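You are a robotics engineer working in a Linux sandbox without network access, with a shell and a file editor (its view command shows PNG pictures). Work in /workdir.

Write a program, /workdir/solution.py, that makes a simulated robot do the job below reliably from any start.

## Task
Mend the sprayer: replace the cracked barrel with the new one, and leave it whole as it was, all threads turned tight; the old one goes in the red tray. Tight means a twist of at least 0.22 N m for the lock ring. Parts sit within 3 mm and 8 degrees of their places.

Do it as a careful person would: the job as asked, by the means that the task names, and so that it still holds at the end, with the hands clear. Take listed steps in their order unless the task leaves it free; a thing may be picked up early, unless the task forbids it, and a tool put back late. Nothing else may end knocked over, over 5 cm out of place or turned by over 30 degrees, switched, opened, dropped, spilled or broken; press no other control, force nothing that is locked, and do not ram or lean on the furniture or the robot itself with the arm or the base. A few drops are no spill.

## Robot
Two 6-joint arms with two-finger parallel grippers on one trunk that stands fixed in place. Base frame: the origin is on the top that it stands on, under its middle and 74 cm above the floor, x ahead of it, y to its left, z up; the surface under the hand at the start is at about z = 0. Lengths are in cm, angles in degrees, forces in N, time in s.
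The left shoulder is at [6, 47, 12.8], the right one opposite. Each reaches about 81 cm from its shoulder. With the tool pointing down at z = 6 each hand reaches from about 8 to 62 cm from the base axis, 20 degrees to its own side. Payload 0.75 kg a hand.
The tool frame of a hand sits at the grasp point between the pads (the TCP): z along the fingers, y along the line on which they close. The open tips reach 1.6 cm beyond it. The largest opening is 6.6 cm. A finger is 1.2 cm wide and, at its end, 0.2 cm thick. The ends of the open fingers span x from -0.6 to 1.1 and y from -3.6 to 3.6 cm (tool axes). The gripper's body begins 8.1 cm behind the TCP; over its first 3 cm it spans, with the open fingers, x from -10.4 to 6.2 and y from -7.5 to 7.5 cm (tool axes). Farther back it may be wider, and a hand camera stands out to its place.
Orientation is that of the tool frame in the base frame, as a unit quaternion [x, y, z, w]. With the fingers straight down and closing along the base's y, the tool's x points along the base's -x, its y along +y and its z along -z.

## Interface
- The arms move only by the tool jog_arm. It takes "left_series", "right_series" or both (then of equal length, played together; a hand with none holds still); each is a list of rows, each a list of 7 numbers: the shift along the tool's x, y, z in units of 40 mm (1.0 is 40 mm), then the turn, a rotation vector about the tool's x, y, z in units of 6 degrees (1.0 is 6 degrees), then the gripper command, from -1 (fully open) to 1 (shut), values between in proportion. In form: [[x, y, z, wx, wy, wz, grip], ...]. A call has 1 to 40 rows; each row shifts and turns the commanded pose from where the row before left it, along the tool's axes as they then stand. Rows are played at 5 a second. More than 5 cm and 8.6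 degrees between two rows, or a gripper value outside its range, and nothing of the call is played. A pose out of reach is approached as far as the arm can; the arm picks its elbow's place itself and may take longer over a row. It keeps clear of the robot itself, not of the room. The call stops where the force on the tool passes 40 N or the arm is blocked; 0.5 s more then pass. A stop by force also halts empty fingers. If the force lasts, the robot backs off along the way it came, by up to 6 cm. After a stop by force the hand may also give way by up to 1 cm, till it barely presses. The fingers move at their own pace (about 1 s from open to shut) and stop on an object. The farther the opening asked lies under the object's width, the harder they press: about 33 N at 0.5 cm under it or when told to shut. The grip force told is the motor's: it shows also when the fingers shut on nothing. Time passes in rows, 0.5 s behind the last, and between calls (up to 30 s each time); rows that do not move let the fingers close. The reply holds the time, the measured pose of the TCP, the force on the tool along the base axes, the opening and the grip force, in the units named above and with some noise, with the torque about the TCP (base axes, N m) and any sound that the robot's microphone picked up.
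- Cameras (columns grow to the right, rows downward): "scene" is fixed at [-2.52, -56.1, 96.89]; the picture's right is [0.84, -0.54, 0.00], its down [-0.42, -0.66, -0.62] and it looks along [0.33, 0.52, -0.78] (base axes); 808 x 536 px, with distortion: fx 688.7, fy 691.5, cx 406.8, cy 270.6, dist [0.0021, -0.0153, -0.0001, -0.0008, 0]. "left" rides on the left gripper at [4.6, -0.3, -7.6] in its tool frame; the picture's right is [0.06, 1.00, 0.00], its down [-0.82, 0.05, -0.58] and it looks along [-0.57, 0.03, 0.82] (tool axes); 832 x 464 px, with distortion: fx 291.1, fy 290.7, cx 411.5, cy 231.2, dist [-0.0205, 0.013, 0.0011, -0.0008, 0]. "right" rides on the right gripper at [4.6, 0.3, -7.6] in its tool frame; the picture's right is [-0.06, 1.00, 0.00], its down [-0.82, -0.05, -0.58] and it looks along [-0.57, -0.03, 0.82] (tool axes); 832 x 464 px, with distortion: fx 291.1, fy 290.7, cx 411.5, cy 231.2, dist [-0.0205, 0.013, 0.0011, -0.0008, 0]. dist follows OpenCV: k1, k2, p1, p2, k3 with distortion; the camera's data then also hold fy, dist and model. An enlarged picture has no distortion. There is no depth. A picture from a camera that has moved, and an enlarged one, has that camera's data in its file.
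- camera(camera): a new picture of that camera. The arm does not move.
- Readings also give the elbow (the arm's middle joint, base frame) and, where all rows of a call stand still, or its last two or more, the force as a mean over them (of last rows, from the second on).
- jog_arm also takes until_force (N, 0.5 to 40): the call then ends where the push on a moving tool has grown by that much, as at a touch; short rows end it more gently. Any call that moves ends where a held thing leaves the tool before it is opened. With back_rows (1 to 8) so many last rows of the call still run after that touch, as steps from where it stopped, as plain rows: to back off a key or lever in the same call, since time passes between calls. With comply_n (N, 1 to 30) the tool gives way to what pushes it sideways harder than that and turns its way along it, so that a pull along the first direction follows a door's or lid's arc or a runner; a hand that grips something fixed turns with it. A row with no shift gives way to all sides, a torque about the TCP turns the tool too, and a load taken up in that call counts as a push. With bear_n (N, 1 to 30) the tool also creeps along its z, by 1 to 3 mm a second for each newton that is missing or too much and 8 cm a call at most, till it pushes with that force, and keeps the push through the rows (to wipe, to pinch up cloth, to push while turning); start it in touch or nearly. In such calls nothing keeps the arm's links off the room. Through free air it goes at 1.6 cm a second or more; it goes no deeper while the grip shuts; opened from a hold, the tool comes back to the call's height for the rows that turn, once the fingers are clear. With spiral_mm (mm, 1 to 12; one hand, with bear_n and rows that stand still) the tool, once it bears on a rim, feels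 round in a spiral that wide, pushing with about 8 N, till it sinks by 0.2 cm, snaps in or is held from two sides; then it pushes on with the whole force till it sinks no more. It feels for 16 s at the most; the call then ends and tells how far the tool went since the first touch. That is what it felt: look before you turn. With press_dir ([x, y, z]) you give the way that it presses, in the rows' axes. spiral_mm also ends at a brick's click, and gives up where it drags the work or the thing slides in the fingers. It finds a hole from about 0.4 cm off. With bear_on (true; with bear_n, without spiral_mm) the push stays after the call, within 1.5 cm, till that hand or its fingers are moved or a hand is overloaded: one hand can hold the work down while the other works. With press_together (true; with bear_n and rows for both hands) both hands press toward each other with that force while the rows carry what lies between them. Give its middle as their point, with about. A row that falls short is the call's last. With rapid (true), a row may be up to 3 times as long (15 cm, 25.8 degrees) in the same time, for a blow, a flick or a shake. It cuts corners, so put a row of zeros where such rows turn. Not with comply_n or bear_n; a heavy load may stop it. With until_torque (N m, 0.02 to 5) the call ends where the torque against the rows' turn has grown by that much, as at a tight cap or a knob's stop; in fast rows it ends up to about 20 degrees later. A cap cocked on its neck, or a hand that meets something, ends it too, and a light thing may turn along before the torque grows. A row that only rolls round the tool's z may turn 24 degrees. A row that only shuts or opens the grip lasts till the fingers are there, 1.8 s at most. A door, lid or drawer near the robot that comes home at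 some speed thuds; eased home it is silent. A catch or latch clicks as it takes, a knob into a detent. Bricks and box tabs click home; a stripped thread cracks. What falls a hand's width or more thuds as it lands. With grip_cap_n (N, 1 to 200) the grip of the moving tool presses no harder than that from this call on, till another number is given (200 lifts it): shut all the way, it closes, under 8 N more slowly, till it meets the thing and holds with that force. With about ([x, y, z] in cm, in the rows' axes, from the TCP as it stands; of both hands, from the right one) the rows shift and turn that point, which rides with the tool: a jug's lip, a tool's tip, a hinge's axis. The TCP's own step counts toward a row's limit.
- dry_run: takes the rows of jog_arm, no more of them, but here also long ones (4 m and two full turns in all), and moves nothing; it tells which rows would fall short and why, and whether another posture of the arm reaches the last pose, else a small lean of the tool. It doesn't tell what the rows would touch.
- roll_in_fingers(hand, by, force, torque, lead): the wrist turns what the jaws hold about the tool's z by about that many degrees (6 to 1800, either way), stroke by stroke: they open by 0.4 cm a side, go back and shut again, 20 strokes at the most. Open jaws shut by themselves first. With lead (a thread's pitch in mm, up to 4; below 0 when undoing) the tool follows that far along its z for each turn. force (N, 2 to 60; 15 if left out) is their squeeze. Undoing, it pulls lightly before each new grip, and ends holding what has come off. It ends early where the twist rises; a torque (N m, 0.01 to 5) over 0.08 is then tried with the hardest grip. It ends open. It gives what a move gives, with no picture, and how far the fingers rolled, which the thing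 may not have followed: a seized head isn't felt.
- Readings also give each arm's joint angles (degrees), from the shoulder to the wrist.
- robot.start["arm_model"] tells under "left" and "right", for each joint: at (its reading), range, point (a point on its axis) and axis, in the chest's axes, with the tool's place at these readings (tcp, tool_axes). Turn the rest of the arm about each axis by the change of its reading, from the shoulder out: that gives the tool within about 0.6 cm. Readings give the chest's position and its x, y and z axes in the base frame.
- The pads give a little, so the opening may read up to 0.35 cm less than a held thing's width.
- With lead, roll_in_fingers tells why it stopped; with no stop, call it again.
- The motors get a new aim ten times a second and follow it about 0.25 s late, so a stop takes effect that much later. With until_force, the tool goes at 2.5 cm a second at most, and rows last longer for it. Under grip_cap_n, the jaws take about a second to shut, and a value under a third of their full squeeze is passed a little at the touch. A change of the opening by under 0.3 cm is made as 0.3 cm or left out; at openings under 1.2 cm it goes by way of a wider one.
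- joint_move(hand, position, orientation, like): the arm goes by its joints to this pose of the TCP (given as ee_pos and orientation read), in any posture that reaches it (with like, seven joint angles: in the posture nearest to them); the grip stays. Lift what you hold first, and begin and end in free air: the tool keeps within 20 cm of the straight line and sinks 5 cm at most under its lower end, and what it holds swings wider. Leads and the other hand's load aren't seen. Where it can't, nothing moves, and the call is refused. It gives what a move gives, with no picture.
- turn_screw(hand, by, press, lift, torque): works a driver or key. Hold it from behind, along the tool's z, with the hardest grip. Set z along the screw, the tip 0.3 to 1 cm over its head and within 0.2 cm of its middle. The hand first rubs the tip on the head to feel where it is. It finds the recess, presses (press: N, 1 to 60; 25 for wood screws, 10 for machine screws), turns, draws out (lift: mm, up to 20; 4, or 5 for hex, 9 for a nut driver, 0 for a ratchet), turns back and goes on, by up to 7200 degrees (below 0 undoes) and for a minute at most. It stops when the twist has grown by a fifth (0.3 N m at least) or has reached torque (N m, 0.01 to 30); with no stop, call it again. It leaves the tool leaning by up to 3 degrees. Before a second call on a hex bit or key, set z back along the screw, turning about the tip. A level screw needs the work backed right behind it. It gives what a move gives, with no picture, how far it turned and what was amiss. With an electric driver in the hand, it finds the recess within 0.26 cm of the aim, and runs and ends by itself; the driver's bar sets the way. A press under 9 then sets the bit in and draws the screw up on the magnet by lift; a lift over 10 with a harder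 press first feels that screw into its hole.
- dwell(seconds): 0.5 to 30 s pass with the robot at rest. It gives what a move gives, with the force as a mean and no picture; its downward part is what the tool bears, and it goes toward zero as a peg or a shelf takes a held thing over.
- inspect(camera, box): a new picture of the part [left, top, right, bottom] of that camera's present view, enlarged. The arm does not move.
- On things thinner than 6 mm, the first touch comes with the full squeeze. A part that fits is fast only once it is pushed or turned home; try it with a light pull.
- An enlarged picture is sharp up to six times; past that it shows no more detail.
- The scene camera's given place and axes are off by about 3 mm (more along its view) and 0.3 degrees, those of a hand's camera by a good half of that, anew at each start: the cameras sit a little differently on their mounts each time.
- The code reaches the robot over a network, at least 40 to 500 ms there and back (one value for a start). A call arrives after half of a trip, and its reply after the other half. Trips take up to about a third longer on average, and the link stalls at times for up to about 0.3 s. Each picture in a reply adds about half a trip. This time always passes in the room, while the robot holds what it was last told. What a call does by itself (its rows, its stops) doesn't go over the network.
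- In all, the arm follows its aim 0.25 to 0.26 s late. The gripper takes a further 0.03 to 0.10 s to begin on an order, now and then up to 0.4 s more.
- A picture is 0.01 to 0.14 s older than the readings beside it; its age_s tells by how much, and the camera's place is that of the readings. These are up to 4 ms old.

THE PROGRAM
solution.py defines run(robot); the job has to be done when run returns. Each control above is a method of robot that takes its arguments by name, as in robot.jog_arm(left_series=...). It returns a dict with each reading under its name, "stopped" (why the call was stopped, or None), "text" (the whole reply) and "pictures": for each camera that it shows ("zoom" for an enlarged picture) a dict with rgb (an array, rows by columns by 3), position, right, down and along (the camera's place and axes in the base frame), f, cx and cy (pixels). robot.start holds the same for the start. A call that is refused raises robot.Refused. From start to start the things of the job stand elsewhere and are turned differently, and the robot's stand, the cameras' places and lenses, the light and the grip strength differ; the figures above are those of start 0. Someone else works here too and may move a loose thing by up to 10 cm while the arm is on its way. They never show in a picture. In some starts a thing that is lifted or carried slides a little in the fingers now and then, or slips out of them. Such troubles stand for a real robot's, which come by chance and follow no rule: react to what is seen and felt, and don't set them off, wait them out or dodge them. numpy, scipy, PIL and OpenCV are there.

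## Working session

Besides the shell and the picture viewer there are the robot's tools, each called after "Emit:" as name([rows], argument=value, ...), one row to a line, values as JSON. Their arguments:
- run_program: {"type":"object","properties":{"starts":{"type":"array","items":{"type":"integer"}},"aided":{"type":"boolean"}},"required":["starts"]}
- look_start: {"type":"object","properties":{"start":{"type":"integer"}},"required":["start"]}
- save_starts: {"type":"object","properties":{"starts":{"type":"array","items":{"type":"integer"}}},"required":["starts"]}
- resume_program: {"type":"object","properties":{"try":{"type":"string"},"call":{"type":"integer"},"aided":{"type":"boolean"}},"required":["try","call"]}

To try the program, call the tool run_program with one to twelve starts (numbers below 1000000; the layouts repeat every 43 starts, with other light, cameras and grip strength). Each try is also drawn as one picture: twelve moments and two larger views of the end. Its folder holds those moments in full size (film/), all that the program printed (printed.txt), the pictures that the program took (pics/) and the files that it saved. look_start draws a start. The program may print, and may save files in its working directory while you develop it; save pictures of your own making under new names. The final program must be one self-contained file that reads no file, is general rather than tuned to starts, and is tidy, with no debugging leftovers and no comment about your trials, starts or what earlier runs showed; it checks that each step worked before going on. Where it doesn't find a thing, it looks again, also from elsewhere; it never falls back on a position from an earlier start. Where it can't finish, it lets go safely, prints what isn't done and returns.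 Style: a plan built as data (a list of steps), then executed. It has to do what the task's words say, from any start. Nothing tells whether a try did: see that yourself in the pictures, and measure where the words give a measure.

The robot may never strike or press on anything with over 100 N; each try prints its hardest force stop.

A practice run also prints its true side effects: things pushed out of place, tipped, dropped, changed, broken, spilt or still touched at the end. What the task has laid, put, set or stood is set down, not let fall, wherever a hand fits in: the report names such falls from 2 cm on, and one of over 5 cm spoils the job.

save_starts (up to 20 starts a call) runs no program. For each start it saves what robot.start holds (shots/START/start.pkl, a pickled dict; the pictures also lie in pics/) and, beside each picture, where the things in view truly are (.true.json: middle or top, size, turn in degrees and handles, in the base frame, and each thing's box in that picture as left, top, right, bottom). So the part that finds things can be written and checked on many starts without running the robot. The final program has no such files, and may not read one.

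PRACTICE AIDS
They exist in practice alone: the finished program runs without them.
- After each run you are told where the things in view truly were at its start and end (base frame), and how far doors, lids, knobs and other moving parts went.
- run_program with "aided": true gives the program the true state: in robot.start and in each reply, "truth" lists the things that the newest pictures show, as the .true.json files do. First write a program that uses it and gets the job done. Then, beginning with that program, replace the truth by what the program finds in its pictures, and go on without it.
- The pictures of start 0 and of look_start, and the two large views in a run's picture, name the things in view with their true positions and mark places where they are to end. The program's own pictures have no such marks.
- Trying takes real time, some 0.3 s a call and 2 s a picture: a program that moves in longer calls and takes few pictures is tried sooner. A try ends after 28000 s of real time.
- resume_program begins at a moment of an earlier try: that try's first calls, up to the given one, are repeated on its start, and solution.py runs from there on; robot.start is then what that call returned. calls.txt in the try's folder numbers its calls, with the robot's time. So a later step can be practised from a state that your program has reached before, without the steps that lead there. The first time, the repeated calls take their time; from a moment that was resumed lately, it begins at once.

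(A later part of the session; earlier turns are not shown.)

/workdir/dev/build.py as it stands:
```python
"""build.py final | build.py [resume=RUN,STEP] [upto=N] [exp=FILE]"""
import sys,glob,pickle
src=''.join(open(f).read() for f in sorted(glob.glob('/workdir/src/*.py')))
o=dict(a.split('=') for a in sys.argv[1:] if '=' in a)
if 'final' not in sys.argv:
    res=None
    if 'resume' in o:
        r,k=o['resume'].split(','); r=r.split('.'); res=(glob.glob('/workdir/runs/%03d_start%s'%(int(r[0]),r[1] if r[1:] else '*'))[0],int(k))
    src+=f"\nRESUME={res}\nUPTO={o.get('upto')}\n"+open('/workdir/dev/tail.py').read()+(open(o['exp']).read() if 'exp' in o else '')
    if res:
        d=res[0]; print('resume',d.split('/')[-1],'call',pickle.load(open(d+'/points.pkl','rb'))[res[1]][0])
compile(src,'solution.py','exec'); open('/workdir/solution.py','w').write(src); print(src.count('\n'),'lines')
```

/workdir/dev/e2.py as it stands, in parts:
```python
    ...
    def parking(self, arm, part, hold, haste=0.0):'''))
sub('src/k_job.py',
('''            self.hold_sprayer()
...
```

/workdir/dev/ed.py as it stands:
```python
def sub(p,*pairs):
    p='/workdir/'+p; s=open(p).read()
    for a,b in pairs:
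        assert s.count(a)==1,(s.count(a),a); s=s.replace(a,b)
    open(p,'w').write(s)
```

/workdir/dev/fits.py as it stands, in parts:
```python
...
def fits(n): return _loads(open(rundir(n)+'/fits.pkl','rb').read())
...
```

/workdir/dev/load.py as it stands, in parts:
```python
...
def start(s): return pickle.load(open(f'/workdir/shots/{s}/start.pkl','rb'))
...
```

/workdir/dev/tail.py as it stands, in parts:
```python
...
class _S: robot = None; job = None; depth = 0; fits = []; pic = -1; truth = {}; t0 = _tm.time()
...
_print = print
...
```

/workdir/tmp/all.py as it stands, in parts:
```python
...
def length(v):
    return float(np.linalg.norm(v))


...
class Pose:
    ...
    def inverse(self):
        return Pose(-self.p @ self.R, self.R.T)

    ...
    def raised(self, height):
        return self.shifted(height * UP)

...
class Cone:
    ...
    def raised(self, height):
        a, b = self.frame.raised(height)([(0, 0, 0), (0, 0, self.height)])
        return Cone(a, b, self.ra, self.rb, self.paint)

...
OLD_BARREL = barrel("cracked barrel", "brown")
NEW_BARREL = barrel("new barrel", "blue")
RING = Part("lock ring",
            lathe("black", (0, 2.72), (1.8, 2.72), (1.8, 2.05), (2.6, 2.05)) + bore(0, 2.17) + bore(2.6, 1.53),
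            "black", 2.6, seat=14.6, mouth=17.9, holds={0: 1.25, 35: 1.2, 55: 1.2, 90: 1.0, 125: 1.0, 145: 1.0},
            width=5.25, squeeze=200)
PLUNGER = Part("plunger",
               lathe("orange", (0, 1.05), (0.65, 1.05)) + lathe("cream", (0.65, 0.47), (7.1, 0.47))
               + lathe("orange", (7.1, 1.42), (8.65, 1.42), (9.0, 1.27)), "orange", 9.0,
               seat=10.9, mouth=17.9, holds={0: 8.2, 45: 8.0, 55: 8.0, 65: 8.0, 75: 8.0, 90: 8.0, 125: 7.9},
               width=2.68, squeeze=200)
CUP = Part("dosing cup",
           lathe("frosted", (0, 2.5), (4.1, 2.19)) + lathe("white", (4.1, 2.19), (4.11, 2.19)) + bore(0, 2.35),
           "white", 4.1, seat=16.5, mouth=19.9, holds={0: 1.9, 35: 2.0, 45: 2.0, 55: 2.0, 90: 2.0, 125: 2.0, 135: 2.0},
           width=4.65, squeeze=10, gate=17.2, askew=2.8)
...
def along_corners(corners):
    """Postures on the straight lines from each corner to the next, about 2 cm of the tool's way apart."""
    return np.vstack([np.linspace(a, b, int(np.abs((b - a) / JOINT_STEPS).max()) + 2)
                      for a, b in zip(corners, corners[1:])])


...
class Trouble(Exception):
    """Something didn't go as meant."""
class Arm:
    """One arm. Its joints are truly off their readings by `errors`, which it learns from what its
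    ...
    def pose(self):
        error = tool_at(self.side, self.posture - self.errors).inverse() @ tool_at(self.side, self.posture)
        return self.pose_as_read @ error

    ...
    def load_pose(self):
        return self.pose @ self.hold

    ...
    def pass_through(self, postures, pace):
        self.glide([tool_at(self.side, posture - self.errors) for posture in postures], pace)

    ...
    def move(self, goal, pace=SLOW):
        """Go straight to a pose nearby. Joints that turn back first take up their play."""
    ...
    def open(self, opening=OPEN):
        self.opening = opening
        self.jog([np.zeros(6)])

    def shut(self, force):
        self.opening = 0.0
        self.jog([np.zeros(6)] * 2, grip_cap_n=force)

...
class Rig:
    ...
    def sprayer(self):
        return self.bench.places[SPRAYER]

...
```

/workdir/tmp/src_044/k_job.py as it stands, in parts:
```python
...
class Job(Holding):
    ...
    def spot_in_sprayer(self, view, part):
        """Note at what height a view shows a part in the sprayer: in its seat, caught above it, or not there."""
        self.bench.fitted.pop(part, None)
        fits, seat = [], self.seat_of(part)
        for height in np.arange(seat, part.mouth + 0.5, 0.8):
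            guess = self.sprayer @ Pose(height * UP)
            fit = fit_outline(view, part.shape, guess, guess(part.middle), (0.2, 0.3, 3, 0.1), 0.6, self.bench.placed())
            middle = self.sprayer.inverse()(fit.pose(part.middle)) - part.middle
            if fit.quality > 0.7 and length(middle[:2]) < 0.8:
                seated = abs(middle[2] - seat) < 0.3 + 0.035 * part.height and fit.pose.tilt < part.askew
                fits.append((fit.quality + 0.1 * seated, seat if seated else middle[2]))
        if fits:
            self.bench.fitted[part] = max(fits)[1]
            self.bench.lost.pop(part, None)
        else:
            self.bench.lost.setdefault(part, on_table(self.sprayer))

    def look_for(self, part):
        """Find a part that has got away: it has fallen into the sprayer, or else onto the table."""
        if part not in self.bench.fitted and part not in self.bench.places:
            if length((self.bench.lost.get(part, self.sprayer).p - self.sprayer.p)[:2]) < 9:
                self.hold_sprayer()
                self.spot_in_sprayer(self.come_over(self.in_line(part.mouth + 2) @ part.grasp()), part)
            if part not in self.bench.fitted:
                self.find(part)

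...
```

```bash
cd /workdir/dev; python3 - <<'EOF'
from ed import sub
sub('src/k_job.py',
('''            middle = self.sprayer.inverse()(fit.pose(part.middle)) - part.middle
            if fit.quality > 0.7 and length(middle[:2]) < 0.8:
                seated = abs(middle[2] - seat) < 0.3 + 0.035 * part.height and fit.pose.tilt < part.askew
                fits.append((fit.quality + 0.1 * seated, seat if seated else middle[2]))
''','''            *aside, foot = self.sprayer.inverse()(fit.pose(part.middle)) - part.middle
            if fit.quality > 0.74 and length(aside) < 0.8 and foot > seat - 0.35:  # lower, it is another part's rim
                seated = foot < seat + 0.25 + 0.055 * part.height and fit.pose.tilt < part.askew
                fits.append((fit.quality + 0.1 * seated, seat if seated else foot))
'''),
('''        """Find a part that has got away: it has fallen into the sprayer, or else onto the table."""
        if part not in self.bench.fitted and part not in self.bench.places:
            if length((self.bench.lost.get(part, self.sprayer).p - self.sprayer.p)[:2]) < 9:
''','''        """Find a part that has got away. If it was missed aloft or close by, it may have fallen into the sprayer."""
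        if part not in self.bench.fitted and part not in self.bench.places:
            last = self.bench.lost.get(part, self.sprayer)
            if last.p[2] > 5 or length((last.p - self.sprayer.p)[:2]) < 9:
'''))
EOF
python3 build.py resume=45.236,6; grep -n "mock\|def " mock.py | head -40
```

```text
resume 045_start236 call 108
2180 lines
1:"""kinematic mock: exact arms, perfect sight, synthetic chart; tests the planner.  mock.py starts [-v] [-j seed]"""
10:    def __init__(s,n,seed=0):
29:    def reply(s):
34:    def jog_arm(s,**k):
52:    def joint_move(s,hand,position,orientation,like):
55:    def view(s,arm=None): s.robot.pics+=1; return 1
56:    def sight(s,arm,thing,radius): s.robot.pics+=1; s.bench.note(thing,as_it_rests(thing,s.robot.true[thing])); return 1
57:    def overlook(s,*things):
61:    def check_hold(s,arm,view,free=True): pass
62:    def close_on(s,arm,part,grasp): s.robot.width=part.width; Job.close_on(s,arm,part,grasp); s.story.append('%s%d'%(arm.side[0].upper(),round(180-angle_between(grasp.axis,UP)))) if part is NEW_BARREL else 0
63:    def grip_handle(s): s.robot.width=1.4; Job.grip_handle(s); s.right.hold=s.right.pose.inverse()@s.robot.true[SPRAYER]
64:    def spot_in_sprayer(s,v,p): s.bench.fitted[p]=s.seat_of(p)
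65:    def set_down(s,arm,place): s.story.append('%s(%.0f,%.0f)'%(arm.load.name.split()[-1][:2],*place.p[:2])); Job.set_down(s,arm,place)
66:    def route(s,arm,*ends):
70:    def cross(s,arm,goal):
```

Emit:
resume_program(try="045_start236", call=108, aided=true)

```text
start 236: the program ran to its end; ended at 585 s after 223 calls; force stops 0; side effects: none; picture: runs/046_start236/film.png
truly, at the start (base frame, cm): hand sprayer middle [22.5, -16.4, 7.9], turned -88.0 degrees; barrel middle [37.8, -8.3, 5.3], turned 67.0 degrees; dosing cup middle [22.5, -16.3, 18.5], turned -88.0 degrees; lock ring middle [22.5, -16.3, 15.9], turned -88.0 degrees; scrap top [24.4, 7.7, 0.4], turned -88.0 degrees; trap funnel middle [27.9, -45.0, 2.2], turned -90.0 degrees; trap roof middle [43.4, -45.0, 0.9], turned -90.0 degrees; trap bucket middle [34.4, -60.0, 4.3], turned -90.0 degrees
truly, at the end (base frame, cm): hand sprayer middle [23.6, -16.3, 7.9], turned -88.0 degrees; dosing cup middle [23.6, -16.2, 18.5], turned -89.0 degrees; lock ring middle [23.6, -16.2, 15.9], turned -101.0 degrees; cracked barrel middle [24.3, 7.6, 5.7], turned -73.0 degrees; scrap top [24.5, 7.7, 0.4], turned -88.0 degrees; trap funnel middle [27.9, -45.0, 2.2], turned -90.0 degrees; trap bucket middle [34.4, -60.0, 4.3], turned -90.0 degrees; trap roof middle [43.4, -45.0, 0.9], turned -90.0 degrees; leaflet middle [61.5, -60.0, 13.3], turned -90.0 degrees; lure basket middle [28.9, -77.5, 2.2], turned -90.0 degrees
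```

```bash
cd /workdir/dev; cat > exp_drop2.py <<'EOF'

# dev only: let a part go right over the sprayer, to exercise the recovery
_follow = Arm.follow
_CASES = [(CUP, 1), (PLUNGER, 1), (RING, 1), (OLD_BARREL, 1), (NEW_BARREL, -1), (RING, -1), (PLUNGER, -1), (CUP, -1)]
def _follow2(self, corners, pace):
    if not hasattr(_S, 'case'):
        import os, re
        m = re.search(r'start(\d+)', os.getcwd())
        k = int(m[1]) if m else int(abs(_S.robot.start['pictures']['scene']['position'][0]) * 1000)
        _S.case, _S.dropped = _CASES[k % 8], False
    part, sense = _S.case
    step = [l for l in _TR if '=== STEP' in l][-1].split('STEP')[1].split()[0]
    if self.load is part and not _S.dropped and (int(step) >= 8) == (sense < 0):
        _S.dropped = True
        P = along_corners(corners)
        if sense < 0: _follow(self, corners, pace)
        self.open(); _print('DROPPED', part.name, 'step', step, self.load_pose.p)
        if sense > 0: self.move(self.pose.raised(3)); self.pass_through(P[:8], pace)
        self.shut(200) if sense > 0 else None
        if sense < 0: self.move(self.pose.raised(2)); self.shut(200)
        raise Trouble('dropped')
    return _follow(self, corners, pace)
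Arm.follow = _follow2
EOF
python3 build.py exp=exp_drop2.py
```

```text
2203 lines
```

Emit:
run_program(starts=[258,259,260,261,262,263,264,265,266,267,268,269], aided=true)

```text
start 258: the program ran to its end; ended at 673 s after 344 calls; force stops 0; side effects: none; picture: runs/047_start258/film.png
truly, at the start (base frame, cm): hand sprayer middle [31.4, 7.7, 7.9], turned -76.0 degrees; barrel middle [23.5, -10.9, 5.3], turned 38.0 degrees; dosing cup middle [31.4, 7.8, 18.5], turned -76.0 degrees; lock ring middle [31.4, 7.8, 15.9], turned -76.0 degrees; scrap top [37.3, 30.0, 0.4], turned -123.0 degrees; trap bucket middle [34.4, -40.0, 4.3], turned -90.0 degrees; lure basket middle [28.9, -57.5, 2.2], turned -90.0 degrees; red tray middle [37.3, 30.0, 1.2], turned -123.0 degrees; trap funnel middle [27.9, -25.0, 2.2], turned -90.0 degrees; leaflet middle [61.5, -40.0, 13.3], turned -90.0 degrees; trap roof middle [43.4, -25.0, 0.9], turned -90.0 degrees; leaflet middle [60.1, 5.3, 13.3], turned -91.0 degrees
truly, at the end (base frame, cm): hand sprayer middle [31.2, 8.0, 7.9], turned -75.0 degrees; dosing cup middle [31.2, 8.1, 18.5], turned 31.0 degrees; lock ring middle [31.2, 8.1, 15.9], turned -168.0 degrees; cracked barrel middle [36.8, 30.3, 5.7], turned -49.0 degrees; scrap top [37.3, 30.0, 0.4], turned -123.0 degrees; trap bucket middle [34.4, -40.0, 4.3], turned -90.0 degrees; lure basket middle [28.9, -57.5, 2.2], turned -90.0 degrees; red tray middle [37.3, 30.0, 1.2], turned -123.0 degrees; trap funnel middle [27.9, -25.0, 2.2], turned -90.0 degrees; leaflet middle [61.5, -40.0, 13.3], turned -90.0 degrees; trap roof middle [43.4, -25.0, 0.9], turned -90.0 degrees
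DROPPED lock ring step 6 [28.11 12.7  20.51]
unscrew the lock ring: dropped
unscrew the lock ring: the left arm was stopped: stopped in row 5 (left hand): the held thing left the tool; the commanded pose is now the measured one

start 259: the program ran to its end; ended at 602 s after 338 calls; force stops 0; side effects: none; picture: runs/047_start259/film.png
truly, at the start (base frame, cm): hand sprayer middle [25.2, 6.7, 7.9], turned -67.0 degrees; barrel middle [23.5, -9.2, 5.3], turned 162.0 degrees; dosing cup middle [25.2, 6.8, 18.5], turned -67.0 degrees; lock ring middle [25.2, 6.8, 15.9], turned -67.0 degrees; scrap top [31.3, 32.6, 0.4], turned -97.0 degrees; trap bucket middle [34.4, -40.0, 4.3], turned -90.0 degrees; lure basket middle [28.9, -57.5, 2.2], turned -90.0 degrees; red tray middle [31.3, 32.6, 1.2], turned -97.0 degrees; trap funnel middle [27.9, -25.0, 2.2], turned -90.0 degrees; leaflet middle [61.5, -40.0, 13.3], turned -90.0 degrees; leaflet middle [58.5, 15.3, 13.3], turned -99.0 degrees; trap roof middle [43.4, -25.0, 0.9], turned -90.0 degrees
truly, at the end (base frame, cm): hand sprayer middle [23.9, 6.7, 7.9], turned -67.0 degrees; dosing cup middle [23.9, 6.9, 18.5], turned -67.0 degrees; lock ring middle [23.9, 6.8, 15.9], turned -70.0 degrees; cracked barrel middle [31.4, 32.6, 5.7], turned -46.0 degrees; scrap top [31.3, 32.6, 0.4], turned -97.0 degrees; trap bucket middle [34.4, -40.0, 4.3], turned -90.0 degrees; lure basket middle [28.9, -57.5, 2.2], turned -90.0 degrees; red tray middle [31.3, 32.6, 1.2], turned -97.0 degrees; trap funnel middle [27.9, -25.0, 2.2], turned -90.0 degrees; leaflet middle [61.5, -40.0, 13.3], turned -90.0 degrees; trap roof middle [43.4, -25.0, 0.9], turned -90.0 degrees
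DROPPED cracked barrel step 7 [25.13 10.63 18.33]
put the cracked barrel in the red tray: dropped

start 260: the program ran to its end; ended at 582 s after 342 calls; force stops 0; side effects: none; picture: runs/047_start260/film.png
truly, at the start (base frame, cm): hand sprayer middle [43.6, -7.6, 7.9], turned -82.0 degrees; barrel middle [30.2, -14.0, 5.8], turned -79.0 degrees; dosing cup middle [43.5, -7.5, 18.5], turned -82.0 degrees; lock ring middle [43.5, -7.5, 15.9], turned -82.0 degrees; scrap top [23.0, 8.6, 0.4], turned 1.0 degrees; red tray middle [23.0, 8.6, 1.2], turned 1.0 degrees; trap funnel middle [27.9, -35.0, 2.2], turned -90.0 degrees; trap roof middle [43.4, -35.0, 0.9], turned -90.0 degrees; trap bucket middle [34.4, -50.0, 4.3], turned -90.0 degrees; leaflet middle [61.3, 2.0, 13.3], turned -90.0 degrees
truly, at the end (base frame, cm): hand sprayer middle [44.1, -7.6, 7.9], turned -83.0 degrees; dosing cup middle [44.1, -7.5, 18.5], turned -85.0 degrees; lock ring middle [44.1, -7.4, 15.9], turned -85.0 degrees; cracked barrel middle [23.0, 8.5, 5.7], turned -104.0 degrees; scrap top [23.0, 8.6, 0.4], turned 1.0 degrees; trap bucket middle [34.4, -50.0, 4.3], turned -90.0 degrees; trap funnel middle [27.9, -35.0, 2.2], turned -90.0 degrees; lure basket middle [28.9, -67.5, 2.2], turned -90.0 degrees; trap roof middle [43.4, -35.0, 0.9], turned -90.0 degrees; leaflet middle [61.5, -50.0, 13.3], turned -90.0 degrees
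unscrew the lock ring: the left arm was stopped: stopped in row 5 (left hand): the held thing left the tool; the commanded pose is now the measured one
DROPPED new barrel step 8 [35.59 18.66 18.85]
put in the new barrel: dropped

start 261: the program ran to its end; ended at 659 s after 325 calls; force stops 0; side effects: none; picture: runs/047_start261/film.png
truly, at the start (base frame, cm): hand sprayer middle [34.5, -6.0, 7.9], turned -83.0 degrees; barrel middle [20.7, -16.7, 5.3], turned -68.0 degrees; dosing cup middle [34.5, -5.8, 18.5], turned -83.0 degrees; lock ring middle [34.5, -5.8, 15.9], turned -83.0 degrees; scrap top [32.7, 18.4, 0.4], turned -116.0 degrees; trap funnel middle [27.9, -40.0, 2.2], turned -90.0 degrees; leaflet middle [58.8, -8.2, 13.3], turned -82.0 degrees; red tray middle [32.7, 18.4, 1.2], turned -116.0 degrees
truly, at the end (base frame, cm): hand sprayer middle [34.5, -5.8, 7.9], turned -83.0 degrees; dosing cup middle [34.5, -5.7, 18.5], turned -82.0 degrees; lock ring middle [34.5, -5.7, 15.9], turned -96.0 degrees; cracked barrel middle [32.7, 18.3, 5.7], turned -71.0 degrees; scrap top [32.7, 18.4, 0.4], turned -116.0 degrees; trap bucket middle [34.4, -55.0, 4.3], turned -90.0 degrees; trap funnel middle [27.9, -40.0, 2.2], turned -90.0 degrees; trap roof middle [43.4, -40.0, 0.9], turned -90.0 degrees; lure basket middle [28.9, -72.5, 2.2], turned -90.0 degrees; leaflet middle [61.5, -55.0, 13.3], turned -90.0 degrees; red tray middle [32.7, 18.4, 1.2], turned -116.0 degrees
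DROPPED lock ring step 9 [21.54  9.16 20.57]
put on the lock ring: dropped

start 262: the program ran to its end; ended at 559 s after 304 calls; force stops 0; side effects: none; picture: runs/047_start262/film.png
truly, at the start (base frame, cm): hand sprayer middle [23.2, -13.6, 7.9], turned -69.0 degrees; barrel middle [37.1, -16.9, 5.3], turned -42.0 degrees; dosing cup middle [23.1, -13.5, 18.5], turned -69.0 degrees; lock ring middle [23.1, -13.5, 15.9], turned -69.0 degrees; scrap top [31.7, 7.3, 0.4], turned -112.0 degrees; trap funnel middle [27.9, -50.0, 2.2], turned -90.0 degrees; trap roof middle [43.4, -50.0, 0.9], turned -90.0 degrees; leaflet middle [62.5, 41.0, 69.3], turned -90.0 degrees
truly, at the end (base frame, cm): hand sprayer middle [23.4, -13.2, 7.9], turned -71.0 degrees; dosing cup middle [23.3, -13.1, 18.5], turned -71.0 degrees; lock ring middle [23.3, -13.1, 15.9], turned -92.0 degrees; cracked barrel middle [31.7, 7.3, 5.7], turned -37.0 degrees; scrap top [31.7, 7.3, 0.4], turned -112.0 degrees; trap funnel middle [27.9, -50.0, 2.2], turned -90.0 degrees; trap bucket middle [34.4, -65.0, 4.3], turned -90.0 degrees; trap roof middle [43.4, -50.0, 0.9], turned -90.0 degrees; leaflet middle [61.5, -65.0, 13.3], turned -90.0 degrees
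DROPPED plunger step 11 [14.14  6.75 20.6 ]
put in the plunger: dropped

start 263: the program ran to its end; ended at 606 s after 302 calls; force stops 0; side effects: none; picture: runs/047_start263/film.png
truly, at the start (base frame, cm): hand sprayer middle [31.3, 7.9, 7.9], turned -83.0 degrees; barrel middle [18.1, -6.4, 1.8], turned -87.0 degrees; dosing cup middle [31.3, 8.0, 18.5], turned -83.0 degrees; lock ring middle [31.3, 8.0, 15.9], turned -83.0 degrees; scrap top [32.6, 30.6, 0.4], turned -64.0 degrees; trap bucket middle [29.4, -40.0, 4.3], turned -90.0 degrees; lure basket middle [23.9, -57.5, 2.2], turned -90.0 degrees; red tray middle [32.6, 30.6, 1.2], turned -64.0 degrees; leaflet middle [56.5, -40.0, 13.3], turned -90.0 degrees; leaflet middle [54.6, 21.3, 13.3], turned -85.0 degrees; trap funnel middle [22.9, -25.0, 2.2], turned -90.0 degrees; trap roof middle [38.4, -25.0, 0.9], turned -90.0 degrees
truly, at the end (base frame, cm): hand sprayer middle [27.4, 12.6, 7.9], turned -81.0 degrees; dosing cup middle [27.4, 12.7, 18.5], turned -76.0 degrees; lock ring middle [27.4, 12.7, 15.9], turned -106.0 degrees; cracked barrel middle [32.7, 30.5, 5.7], turned -47.0 degrees; scrap top [32.6, 30.6, 0.4], turned -64.0 degrees; trap bucket middle [29.4, -40.0, 4.3], turned -90.0 degrees; lure basket middle [23.9, -57.5, 2.2], turned -90.0 degrees; red tray middle [32.6, 30.6, 1.2], turned -64.0 degrees; leaflet middle [56.5, -40.0, 13.3], turned -90.0 degrees; trap funnel middle [22.9, -25.0, 2.2], turned -90.0 degrees; trap roof middle [38.4, -25.0, 0.9], turned -90.0 degrees; leaflet middle [54.6, 21.3, 13.3], turned -85.0 degrees
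DROPPED dosing cup step 12 [27.62 13.3  22.34]
put on the dosing cup: dropped
put on the dosing cup: the left hand's camera doesn't find the sprayer
put on the dosing cup: the left hand's camera doesn't find the sprayer
put on the dosing cup: the left hand's camera doesn't find the sprayer
put on the dosing cup: the left hand's camera doesn't find the sprayer
put on the dosing cup: the left hand's camera doesn't find the sprayer
not done: put on the dosing cup; slide the sprayer back and see that it is whole; see that the cracked barrel is still in the tray; take the hands clear

start 264: the program ran to its end; ended at 604 s after 343 calls; force stops 0; side effects: none; picture: runs/047_start264/film.png
truly, at the start (base frame, cm): hand sprayer middle [22.9, -5.7, 7.9], turned -87.0 degrees; barrel middle [33.7, 0.7, 5.3], turned -129.0 degrees; dosing cup middle [22.9, -5.6, 18.5], turned -87.0 degrees; lock ring middle [22.9, -5.6, 15.9], turned -87.0 degrees; scrap top [28.5, 15.5, 0.4], turned -103.0 degrees; red tray middle [28.5, 15.5, 1.2], turned -103.0 degrees; trap funnel middle [27.9, -40.0, 2.2], turned -90.0 degrees; leaflet middle [60.0, -7.8, 13.3], turned -90.0 degrees; trap roof middle [43.4, -40.0, 0.9], turned -90.0 degrees
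truly, at the end (base frame, cm): hand sprayer middle [24.3, -5.1, 7.9], turned -87.0 degrees; dosing cup middle [24.3, -4.9, 18.5], turned -86.0 degrees; lock ring middle [24.3, -4.9, 15.9], turned -103.0 degrees; cracked barrel middle [28.5, 15.5, 5.7], turned -57.0 degrees; scrap top [28.5, 15.5, 0.4], turned -103.0 degrees; trap bucket middle [34.4, -55.0, 4.3], turned -90.0 degrees; trap funnel middle [27.9, -40.0, 2.2], turned -90.0 degrees; trap roof middle [43.4, -40.0, 0.9], turned -90.0 degrees; lure basket middle [28.9, -72.5, 2.2], turned -90.0 degrees; leaflet middle [61.5, -55.0, 13.3], turned -90.0 degrees; red tray middle [28.5, 15.5, 1.2], turned -103.0 degrees
DROPPED dosing cup step 4 [10.36  6.21 22.27]
take off the dosing cup: dropped
take off the dosing cup: the left hand's camera doesn't find the sprayer
put in the new barrel: the left arm was stopped: stopped in row 6 (left hand): the held thing left the tool; the commanded pose is now the measured one

start 265: the program ran to its end; ended at 575 s after 316 calls; force stops 0; side effects: none; picture: runs/047_start265/film.png
truly, at the start (base frame, cm): hand sprayer middle [22.7, 3.0, 7.9], turned -89.0 degrees; barrel middle [33.2, 7.6, 5.3], turned 112.0 degrees; dosing cup middle [22.7, 3.1, 18.5], turned -89.0 degrees; lock ring middle [22.7, 3.1, 15.9], turned -89.0 degrees; scrap top [33.4, 33.0, 0.4], turned -55.0 degrees; trap bucket middle [29.4, -40.0, 4.3], turned -90.0 degrees; lure basket middle [23.9, -57.5, 2.2], turned -90.0 degrees; red tray middle [33.4, 33.0, 1.2], turned -55.0 degrees; leaflet middle [55.6, 21.2, 13.3], turned -92.0 degrees; leaflet middle [56.5, -40.0, 13.3], turned -90.0 degrees; trap funnel middle [22.9, -25.0, 2.2], turned -90.0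 degrees; trap roof middle [38.4, -25.0, 0.9], turned -90.0 degrees
truly, at the end (base frame, cm): hand sprayer middle [22.6, 2.8, 7.9], turned -89.0 degrees; dosing cup middle [22.5, 2.9, 18.5], turned -89.0 degrees; lock ring middle [22.6, 2.9, 15.9], turned -113.0 degrees; cracked barrel middle [33.4, 32.9, 5.7], turned -39.0 degrees; scrap top [33.4, 33.0, 0.4], turned -55.0 degrees; trap bucket middle [29.4, -40.0, 4.3], turned -90.0 degrees; lure basket middle [23.9, -57.5, 2.2], turned -90.0 degrees; red tray middle [33.4, 33.0, 1.2], turned -55.0 degrees; leaflet middle [56.5, -40.0, 13.3], turned -90.0 degrees; trap funnel middle [22.9, -25.0, 2.2], turned -90.0 degrees; trap roof middle [38.4, -25.0, 0.9], turned -90.0 degrees; leaflet middle [55.6, 21.2, 13.3], turned -92.0 degrees
DROPPED plunger step 5 [20.21  9.16 20.37]
take out the plunger: dropped

start 266: the program ran to its end; ended at 635 s after 345 calls; force stops 0; side effects: none; picture: runs/047_start266/film.png
truly, at the start (base frame, cm): hand sprayer middle [26.1, 1.4, 7.9], turned -85.0 degrees; barrel middle [8.2, -7.9, 5.3], turned -165.0 degrees; dosing cup middle [26.1, 1.5, 18.5], turned -85.0 degrees; lock ring middle [26.1, 1.5, 15.9], turned -85.0 degrees; scrap top [16.1, 27.7, 0.4], turned -114.0 degrees; trap bucket middle [24.4, -45.0, 4.3], turned -90.0 degrees; leaflet middle [51.5, -45.0, 13.3], turned -90.0 degrees; trap roof middle [33.4, -30.0, 0.9], turned -90.0 degrees; trap funnel middle [17.9, -30.0, 2.2], turned -90.0 degrees; red tray middle [16.1, 27.7, 1.2], turned -114.0 degrees; leaflet middle [46.2, 0.0, 13.3], turned -88.0 degrees
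truly, at the end (base frame, cm): hand sprayer middle [27.1, 1.5, 7.9], turned -85.0 degrees; dosing cup middle [27.0, 1.6, 18.5], turned -84.0 degrees; lock ring middle [27.1, 1.6, 15.9], turned 155.0 degrees; cracked barrel middle [16.1, 27.8, 5.7], turned -67.0 degrees; scrap top [16.1, 27.7, 0.4], turned -114.0 degrees; trap bucket middle [24.4, -45.0, 4.3], turned -90.0 degrees; leaflet middle [51.5, -45.0, 13.3], turned -90.0 degrees; lure basket middle [18.9, -62.5, 2.2], turned -90.0 degrees; trap funnel middle [17.9, -30.0, 2.2], turned -90.0 degrees; trap roof middle [33.4, -30.0, 0.9], turned -90.0 degrees; red tray middle [16.1, 27.7, 1.2], turned -114.0 degrees
DROPPED lock ring step 6 [21.84  8.62 20.63]
unscrew the lock ring: dropped
unscrew the lock ring: the left arm was stopped: stopped in row 8 (left hand): the held thing left the tool; the commanded pose is now the measured one
unscrew the lock ring: the left hand's camera doesn't find the sprayer

start 267: the program ran to its end; ended at 734 s after 352 calls; force stops 0; side effects: none; picture: runs/047_start267/film.png
truly, at the start (base frame, cm): hand sprayer middle [27.7, 5.6, 7.9], turned -98.0 degrees; barrel middle [45.1, -4.1, 5.3], turned 31.0 degrees; dosing cup middle [27.7, 5.8, 18.5], turned -98.0 degrees; lock ring middle [27.7, 5.8, 15.9], turned -98.0 degrees; scrap top [35.2, 31.0, 0.4], turned -90.0 degrees; trap bucket middle [34.4, -45.0, 4.3], turned -90.0 degrees; lure basket middle [28.9, -62.5, 2.2], turned -90.0 degrees; red tray middle [35.2, 31.0, 1.2], turned -90.0 degrees; trap funnel middle [27.9, -30.0, 2.2], turned -90.0 degrees; leaflet middle [60.4, 10.5, 13.3], turned -88.0 degrees; trap roof middle [43.4, -30.0, 0.9], turned -90.0 degrees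; leaflet middle [61.5, -45.0, 13.3], turned -90.0 degrees
truly, at the end (base frame, cm): hand sprayer middle [28.3, 5.2, 7.9], turned -100.0 degrees; dosing cup middle [28.4, 5.3, 18.5], turned -100.0 degrees; lock ring middle [28.4, 5.3, 15.9], turned -119.0 degrees; cracked barrel middle [35.4, 30.8, 5.7], turned -76.0 degrees; scrap top [35.2, 31.0, 0.4], turned -90.0 degrees; trap bucket middle [34.4, -45.0, 4.3], turned -90.0 degrees; lure basket middle [28.9, -62.5, 2.2], turned -90.0 degrees; trap funnel middle [27.9, -30.0, 2.2], turned -90.0 degrees; red tray middle [35.2, 31.0, 1.2], turned -90.0 degrees; trap roof middle [43.4, -30.0, 0.9], turned -90.0 degrees; leaflet middle [61.5, -45.0, 13.3], turned -90.0 degrees
DROPPED cracked barrel step 7 [27.5  11.1  18.11]
put the cracked barrel in the red tray: dropped

start 268: the program ran to its end; ended at 618 s after 350 calls; force stops 0; side effects: none; picture: runs/047_start268/film.png
truly, at the start (base frame, cm): hand sprayer middle [23.4, 1.4, 7.9], turned -65.0 degrees; barrel middle [44.1, 9.7, 5.3], turned 7.0 degrees; dosing cup middle [23.3, 1.5, 18.5], turned -65.0 degrees; lock ring middle [23.3, 1.5, 15.9], turned -65.0 degrees; scrap top [32.0, 25.3, 0.4], turned -95.0 degrees; trap bucket middle [34.4, -45.0, 4.3], turned -90.0 degrees; red tray middle [32.0, 25.3, 1.2], turned -95.0 degrees; lure basket middle [28.9, -62.5, 2.2], turned -90.0 degrees; trap funnel middle [27.9, -30.0, 2.2], turned -90.0 degrees; trap roof middle [43.4, -30.0, 0.9], turned -90.0 degrees; leaflet middle [61.5, -45.0, 13.3], turned -90.0 degrees; leaflet middle [60.2, 8.9, 13.3], turned -90.0 degrees
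truly, at the end (base frame, cm): hand sprayer middle [23.8, 2.1, 7.9], turned -66.0 degrees; dosing cup middle [23.8, 2.3, 18.5], turned -66.0 degrees; lock ring middle [23.8, 2.2, 15.9], turned -60.0 degrees; cracked barrel middle [31.8, 25.1, 5.7], turned -50.0 degrees; scrap top [32.0, 25.3, 0.4], turned -95.0 degrees; trap bucket middle [34.4, -45.0, 4.3], turned -90.0 degrees; lure basket middle [28.9, -62.5, 2.2], turned -90.0 degrees; trap funnel middle [27.9, -30.0, 2.2], turned -90.0 degrees; trap roof middle [43.4, -30.0, 0.9], turned -90.0 degrees; red tray middle [32.0, 25.3, 1.2], turned -95.0 degrees; leaflet middle [61.5, -45.0, 13.3], turned -90.0 degrees
bring the new barrel within reach: the fingers didn't close on the new barrel
DROPPED new barrel step 8 [23.85  9.   18.81]
put in the new barrel: dropped

start 269: the program ran to its end; ended at 707 s after 355 calls; force stops 0; side effects: none; picture: runs/047_start269/film.png
truly, at the start (base frame, cm): hand sprayer middle [20.2, -18.5, 7.9], turned -77.0 degrees; barrel middle [26.1, -34.0, 5.3], turned 24.0 degrees; dosing cup middle [20.2, -18.3, 18.5], turned -77.0 degrees; lock ring middle [20.2, -18.3, 15.9], turned -77.0 degrees; scrap top [32.6, 5.6, 0.4], turned -84.0 degrees; trap funnel middle [22.9, -45.0, 2.2], turned -90.0 degrees; trap roof middle [38.4, -45.0, 0.9], turned -90.0 degrees; trap bucket middle [29.4, -60.0, 4.3], turned -90.0 degrees; leaflet middle [56.5, -60.0, 13.3], turned -90.0 degrees
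truly, at the end (base frame, cm): hand sprayer middle [20.3, -19.2, 7.9], turned -77.0 degrees; dosing cup middle [20.3, -19.1, 18.5], turned -77.0 degrees; lock ring middle [20.2, -19.1, 15.9], turned -81.0 degrees; cracked barrel middle [32.5, 5.6, 5.7], turned -37.0 degrees; scrap top [32.6, 5.6, 0.4], turned -84.0 degrees; trap funnel middle [22.9, -45.0, 2.2], turned -90.0 degrees; trap bucket middle [29.4, -60.0, 4.3], turned -90.0 degrees; trap roof middle [38.4, -45.0, 0.9], turned -90.0 degrees; leaflet middle [56.5, -60.0, 13.3], turned -90.0 degrees; lure basket middle [23.9, -77.5, 2.2], turned -90.0 degrees
DROPPED lock ring step 9 [12.02  7.61 20.04]
put on the lock ring: dropped
```

```bash
cd /workdir; wc -l src/*.py; cat src/k_job.py
```

```text
  118 src/a_geom.py
   94 src/b_shapes.py
  149 src/c_parts.py
  209 src/d_vision.py
  144 src/e_kin.py
  173 src/f_bench.py
  180 src/g_arm.py
  234 src/h_rig.py
  167 src/i_handling.py
  209 src/j_sprayer.py
  372 src/k_job.py
 2049 total


# ---------------------------------------------------------------- the job

WIND, STROKE = 150, 280  # how far the wrist is wound back for a stroke of the ring, and the stroke
COCKED_BEFORE = 420  # a ring that binds before it has turned so far is cocked on its thread
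TIGHT_TWIST, BINDING_TWIST = 0.33, 0.18  # N m, over the wrist's own friction
OVERHEAD = 29.0  # a height at which the fingers clear whatever may stand in the sprayer
ASIDES = [(0.25, 0, 0), (-0.25, 0, 0), (0, 0.3, 0), (0, -0.3, 0), (0.5, 0, 0), (-0.5, 0, 0), (0, 0, 0)]
ATTEMPTS = 6


class Job(Holding):
    """Taking the pump apart and putting it together, with the left hand from above.
    Each step begins with no part in hand, and may be begun again after a mishap."""

    wound = THREAD_TURN  # how far the lock ring is on its thread

    def seat_of(self, part):
        return part.seat + (part is RING) * THREAD_PITCH * np.clip(THREAD_TURN - self.wound, 0, THREAD_TURN) / 360

    def in_line(self, height, wind=0):
        """A part's pose on the sprayer's axis. Unless the wrist is to be wound, it is always turned the same way
        to the sprayer, with the fingers square on a barrel's facets."""
        heading = bearing(self.work_place.p - self.left.shoulder)
        square = ((heading - self.work_place.yaw) // FACET + 0.5) * FACET
        return (self.sprayer @ Pose(height * UP)).turned(heading + wind - self.sprayer.yaw if wind else square)

    def load_height(self):
        return (self.sprayer.inverse() @ self.left.load_pose).p[2]

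    def come_over(self, pose):
        """Bring the left hand over the sprayer and see that it stands square on its foot."""
        self.travel(self.left, pose)
        view = self.sight_sprayer(2.0)
        if self.sprayer.tilt > 1.5 or self.sprayer.p[2] > 0.35:
            self.stand_afresh()
            view = self.sight_sprayer(1.5)
        return view

    def grip_in_sprayer(self, part, wind=0):
        """Bring the open fingers down round a part that is in the sprayer, and shut them."""
        def goal():
            return self.in_line(self.bench.fitted[part], wind) @ grasp

        self.hold_sprayer()
        arm, top = self.left, max(height + each.height for each, height in self.bench.fitted.items())
        grasp = part.grasp().shifted(-part.grasp().p * (1, 1, 0) * (part is RING))
        over = top + 2.4 - goal().p[2]
        arm.opening = OPEN
        self.come_over(goal().raised(over + 1.5))
        arm.move(goal().raised(over))
        self.sight_sprayer(0.8)
        arm.move(goal().raised(1.0))
        arm.settle(goal(), 0.2)
        height = self.bench.fitted.pop(part)  # if the fingers miss it, it has to be looked for
        self.close_on(arm, part, grasp)
        self.bench.fitted[part] = height

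    def leave_in_sprayer(self, part, height):
        self.left.load, self.bench.fitted[part] = None, height
        self.left.open()
        self.left.move(self.left.pose.raised(min(5, OVERHEAD - self.left.pose.p[2])))

    def eases_to(self, height, slack, turns=8):
        """Creep along the sprayer's axis till the load's foot is within `slack` of a height. Where it binds,
        turn it to and fro, ever farther: a barrel enters the neck only with its facets in line."""
        def arrived():
            return sense * (height - self.load_height()) < slack

        arm, sense = self.left, np.sign(height - self.load_height())
        way = sense * self.sprayer.axis
        for _ in range(5):
            arm.creep(way, abs(height - self.load_height()) + slack, 4.0)
            if arrived():
                return True
            if not any(arm.bear(4.0, 1.4, way, 4.0 * k * (-1) ** k) > 0.45 or arrived() for k in range(1, turns + 1)):
                break
        return False

    def lift_out(self, part):
        """Draw the gripped part up and out. If it is pulled sideways, its foot may catch under the neck:
        then it is let down a little and tried again from another side."""
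        arm, start = self.left, self.left.pose
        arm.load = part
        self.bench.fitted.pop(part, None)
        for aside in ASIDES:
            if self.load_height() > part.mouth or self.eases_to(part.mouth + 0.1, 0.1, turns=2):
                return arm.move(arm.pose.raised(max(part.mouth + 2.5 - self.load_height(), 0)))
            arm.creep(-self.sprayer.axis, 1.2, 4.0)
            arm.settle(start.raised(arm.pose.p[2] - start.p[2]).shifted(self.sprayer.R @ aside), 0.1)
        self.eases_to(self.seat_of(part), 0.55, turns=2)
        self.leave_in_sprayer(part, self.load_height())
        self.spot_in_sprayer(self.sight_sprayer(1.5), part)
        raise Trouble(f"the {part.name} sticks in the sprayer")

    def spot_in_sprayer(self, view, part):
        """Note at what height a view shows a part in the sprayer: in its seat, caught above it, or not there."""
        self.bench.fitted.pop(part, None)
        fits, seat = [], self.seat_of(part)
        for height in np.arange(seat, part.mouth + 0.5, 0.8):
            guess = self.sprayer @ Pose(height * UP)
            fit = fit_outline(view, part.shape, guess, guess(part.middle), (0.2, 0.3, 3, 0.1), 0.6, self.bench.placed())
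            *aside, foot = self.sprayer.inverse()(fit.pose(part.middle)) - part.middle
            if fit.quality > 0.74 and length(aside) < 0.8 and foot > seat - 0.35:  # lower, it is another part's rim
                seated = foot < seat + 0.25 + 0.055 * part.height and fit.pose.tilt < part.askew
                fits.append((fit.quality + 0.1 * seated, seat if seated else foot))
        if fits:
            self.bench.fitted[part] = max(fits)[1]
            self.bench.lost.pop(part, None)
        else:
            self.bench.lost.setdefault(part, on_table(self.sprayer))

    def look_for(self, part):
        """Find a part that has got away. If it was missed aloft or close by, it may have fallen into the sprayer."""
        if part not in self.bench.fitted and part not in self.bench.places:
            last = self.bench.lost.get(part, self.sprayer)
            if last.p[2] > 5 or length((last.p - self.sprayer.p)[:2]) < 9:
                self.hold_sprayer()
                self.spot_in_sprayer(self.come_over(self.in_line(part.mouth + 2) @ part.grasp()), part)
            if part not in self.bench.fitted:
                self.find(part)

    def draw_out(self, part):
        self.grip_in_sprayer(part)
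        self.lift_out(part)

    def remove(self, part):
        self.look_for(part)
        if part in self.bench.fitted:
            self.draw_out(part)
            self.park(self.left)

    def turn_ring(self, angle, rate, **options):
        """Returns whether a stop on torque came."""
        start = self.left.posture[5]
        try:
            return self.left.roll(angle, rate, **options)
        finally:
            self.wound += self.left.posture[5] - start
            self.bench.fitted[RING] = self.seat_of(RING)

    def wind_back(self, sense):
        self.left.roll(-sense * WIND - self.left.posture[5])

    def ring_comes_off(self):
        """Lift the gripped ring a little and see whether it comes by itself. If not, let it down again."""
        arm, start = self.left, self.left.pose
        arm.load, height = RING, self.bench.fitted.pop(RING)
        arm.move(start.raised(1.8).turned(STROKE - 2 * WIND), CREEP)
        self.check_hold(arm, self.sight_sprayer(1.5), free=False)
        if self.load_height() > height + 0.6:
            return True
        arm.move(Pose(start.p, arm.pose.R), CREEP)
        return False

    def unscrew(self):
        self.look_for(RING)
        while RING in self.bench.fitted:
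            if self.wound < -3 * STROKE:
                self.wound = 0
                raise Trouble("the lock ring doesn't come off")
            self.grip_in_sprayer(RING, -WIND)
            self.turn_ring(-30, 3.0)
            self.turn_ring(30 - STROKE, 14.0)
            if self.wound < -60 and self.ring_comes_off():
                self.lift_out(RING)
                return self.park(self.left)
            self.leave_in_sprayer(RING, self.seat_of(RING))
            self.wind_back(-1)

    def place_in_tray(self, arm, part, hold):
        """Where in the tray an arm can best stand a part: (rating, pose)."""
        cases = list(itertools.product((0, -1.5, 1.5), (0, -3.5, 3.5), range(0, 360, 30)))
        places = [self.bench.places[TRAY] @ standing(*case, TRAY_FLOOR) for case in cases]
        return self.ways_down(arm, part, hold, places, [0.2 * length(case[:2]) for case in cases], into=TRAY)

    def put_in_tray(self, arm):
        for _ in range(3):
            tray = self.bench.places[TRAY]
            rating, place = self.place_in_tray(arm, arm.load, arm.hold)
            if not np.isfinite(rating):
                break
            self.travel(arm, (place @ arm.hold.inverse()).raised(6))
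            view = self.watch(arm, TRAY, 3.0)
            if not view and arm.hold.axis[2] > -0.9:  # a load held aslant hides the tray, which was seen just before
                view = self.view(arm)
            if not view:
                self.find(TRAY, [arm])
            elif length((self.bench.places[TRAY].p - tray.p)[:2]) < 2:
                self.check_hold(arm, view)
                return self.set_down(arm, place.shifted((self.bench.places[TRAY].p - tray.p) * (1, 1, 0)))
        raise Trouble(f"the {arm.side} hand doesn't get to the tray")

    def is_in_tray(self, part):
        self.find(TRAY)
        self.find(part)
        middle = self.bench.places[TRAY].inverse()(self.bench.places[part](part.middle))
        return (np.abs(middle) < (3.8, 6.3, 6.8)).all()

    def keep_in_tray(self, part):
        for _ in range(3):
            if self.is_in_tray(part):
                return
            self.put_in_tray(self.take_for(part, self.place_in_tray))
        raise Trouble(f"the {part.name} doesn't stay in the tray")

    def discard(self, part):
        self.look_for(part)
        if part in self.bench.fitted:
            self.draw_out(part)
            self.put_in_tray(self.left)
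        self.keep_in_tray(part)

    def insert(self, part):
        """Line the load up with the sprayer's axis and lower it till it bears on its seat.
        Where it lands higher, try again a little aside."""
        def goal(height):
            return self.in_line(height).shifted(aside) @ arm.hold.inverse()

        arm, seat = self.left, self.seat_of(part)
        for count in range(5):
            aside = spin(137 * count) @ (0.06 * count, 0, 0)
            self.check_hold(arm, self.come_over(goal(part.mouth + 2.5)))
            arm.settle(goal(part.mouth + 1.8), 0.3)
            self.check_hold(arm, self.sight_sprayer(0.6))
            arm.settle(goal(part.gate + 0.9), 0.13)
            if self.eases_to(seat, 0.55):
                return self.leave_in_sprayer(part, seat)
            self.lift_out(part)
        raise Trouble(f"the {part.name} doesn't go in")

    def take_from_table(self, part):
        self.bring(part)
        self.hold_sprayer()
        rating, *way = best_way(self.grasps(self.left, part, [0]))
        if not np.isfinite(rating):
            self.let_go_of_sprayer()
            raise Trouble(f"the right hand is in the way of the {part.name}")
        self.pick_up(self.left, part, *way)

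    def install(self, part):
        self.look_for(part)
        if part not in self.bench.fitted:
            self.take_from_table(part)
        elif self.bench.fitted[part] != self.seat_of(part):
            self.draw_out(part)
        else:
            return
        self.insert(part)
        self.spot_in_sprayer(self.sight_sprayer(0.8), part)
        if self.bench.fitted.get(part) != self.seat_of(part):
            raise Trouble(f"the {part.name} isn't in its seat")

    def resists(self, twist):
        """Turn the ring on by single degrees to see whether its twist rises so far."""
        for _ in range(35):
            self.turn_ring(1.0, 1.0)
            if self.left.twist > twist:
                return True
        return False

    def tightening_stroke(self, frictions):
        """Turn the ring on, pressing it onto its thread at first, later slowly.
        Returns whether it has come to a stop."""
        arm = self.left
        while arm.posture[5] < STROKE - WIND - 10:
            early, left = self.wound < COCKED_BEFORE, STROKE - WIND - arm.posture[5]
            if early:
                stopped = self.turn_ring(min(left, 70), 10.0, until_torque=0.14, bear_n=3.0)
            else:
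                stopped = self.turn_ring(min(left, 45), 3.0, until_torque=0.12)
            friction = np.median(frictions) if frictions else 0.1
            if not stopped and arm.twist < friction + 0.15:
                frictions.append(arm.twist)
            elif self.resists(friction + (BINDING_TWIST if early else TIGHT_TWIST)):
                return True
        return False

    def tighten(self):
        self.install(RING)
        self.wound, frictions = max(self.wound, 0), []
        while self.wound < THREAD_TURN + 2 * STROKE:
            self.grip_in_sprayer(RING, WIND)
            stopped = self.tightening_stroke(frictions)
            self.leave_in_sprayer(RING, self.seat_of(RING))
            if stopped and self.wound > COCKED_BEFORE:
                return
            if stopped:
                break
            self.wind_back(1)
        self.wound = min(self.wound, THREAD_TURN)
        self.unscrew()
        raise Trouble("the lock ring didn't run true on its thread")

    def hand_back(self):
        """Slide the sprayer back with its cup on. If the cup is jolted off, the next attempt puts it on again."""
        self.install(CUP)
        self.put_sprayer_back()
        self.spot_in_sprayer(self.find(SPRAYER, [self.right]), CUP)
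        if abs(self.bench.fitted.get(CUP, 0) - CUP.seat) > 0.5:
            raise Trouble("the dosing cup has come off")

    def recover(self):
        """After a mishap: let the sprayer down, set down a part that is still in hand, draw empty fingers back."""
        if self.right.load is SPRAYER and self.right.pose.gap(self.steadying)[0] > 2:
            self.right.move(self.steadying)
        for arm in self.arms:
            over_sprayer = arm is self.left and self.work_place and length((arm.pose.p - self.sprayer.p)[:2]) < 5
            if arm.holds_part:
                if over_sprayer:
                    self.lift_out(arm.load)
                arm.move(arm.pose.raised(max(3 - arm.load_pose.p[2], 0)))
                self.overlook()
                self.park(arm, haste=0.1)
            elif arm.load is not SPRAYER or not arm.grips(HANDLE_WIDTH):
                if isinstance(arm.load, Part):
                    self.bench.lost[arm.load] = arm.load_pose
                arm.load = None
                arm.open()
                if over_sprayer or arm.pose.p[2] < 21:
                    arm.move(arm.pose.backed(OVERHEAD - arm.pose.p[2] if over_sprayer else 5))
        if self.right.load is not SPRAYER:
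            self.find(SPRAYER)

    def give_up(self):
        for step in (self.recover, self.let_go_of_sprayer, self.stand_clear):
            try:
                step()
            except Exception as trouble:
                print("while letting go:", trouble)


PLAN = [
    ("look over the table", Job.survey),
    ("choose a place to work", Job.choose_work_place),
    ("bring the new barrel within reach", Job.bring, NEW_BARREL),
    ("slide the sprayer there and steady it", Job.hold_sprayer),
    ("take off the dosing cup", Job.remove, CUP),
    ("take out the plunger", Job.remove, PLUNGER),
    ("unscrew the lock ring", Job.unscrew),
    ("put the cracked barrel in the red tray", Job.discard, OLD_BARREL),
    ("put in the new barrel", Job.install, NEW_BARREL),
    ("put on the lock ring", Job.install, RING),
    ("turn the lock ring tight", Job.tighten),
    ("put in the plunger", Job.install, PLUNGER),
    ("put on the dosing cup", Job.install, CUP),
    ("slide the sprayer back and see that it is whole", Job.hand_back),
    ("see that the cracked barrel is still in the tray", Job.keep_in_tray, OLD_BARREL),
    ("take the hands clear", Job.stand_clear),
]


def carry_out(job, steps):
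    for index, (name, action, *arguments) in enumerate(steps):
        for attempt in range(ATTEMPTS):
            try:
                if attempt:
                    job.recover()
                action(job, *arguments)
                break
            except Exception as trouble:
                print(f"{name}: {trouble}")
        else:
            job.give_up()
            print("not done:", "; ".join(step[0] for step in steps[index:]))
            return
        print("done:", name)


def run(robot):
    carry_out(Job(robot), PLAN)
```

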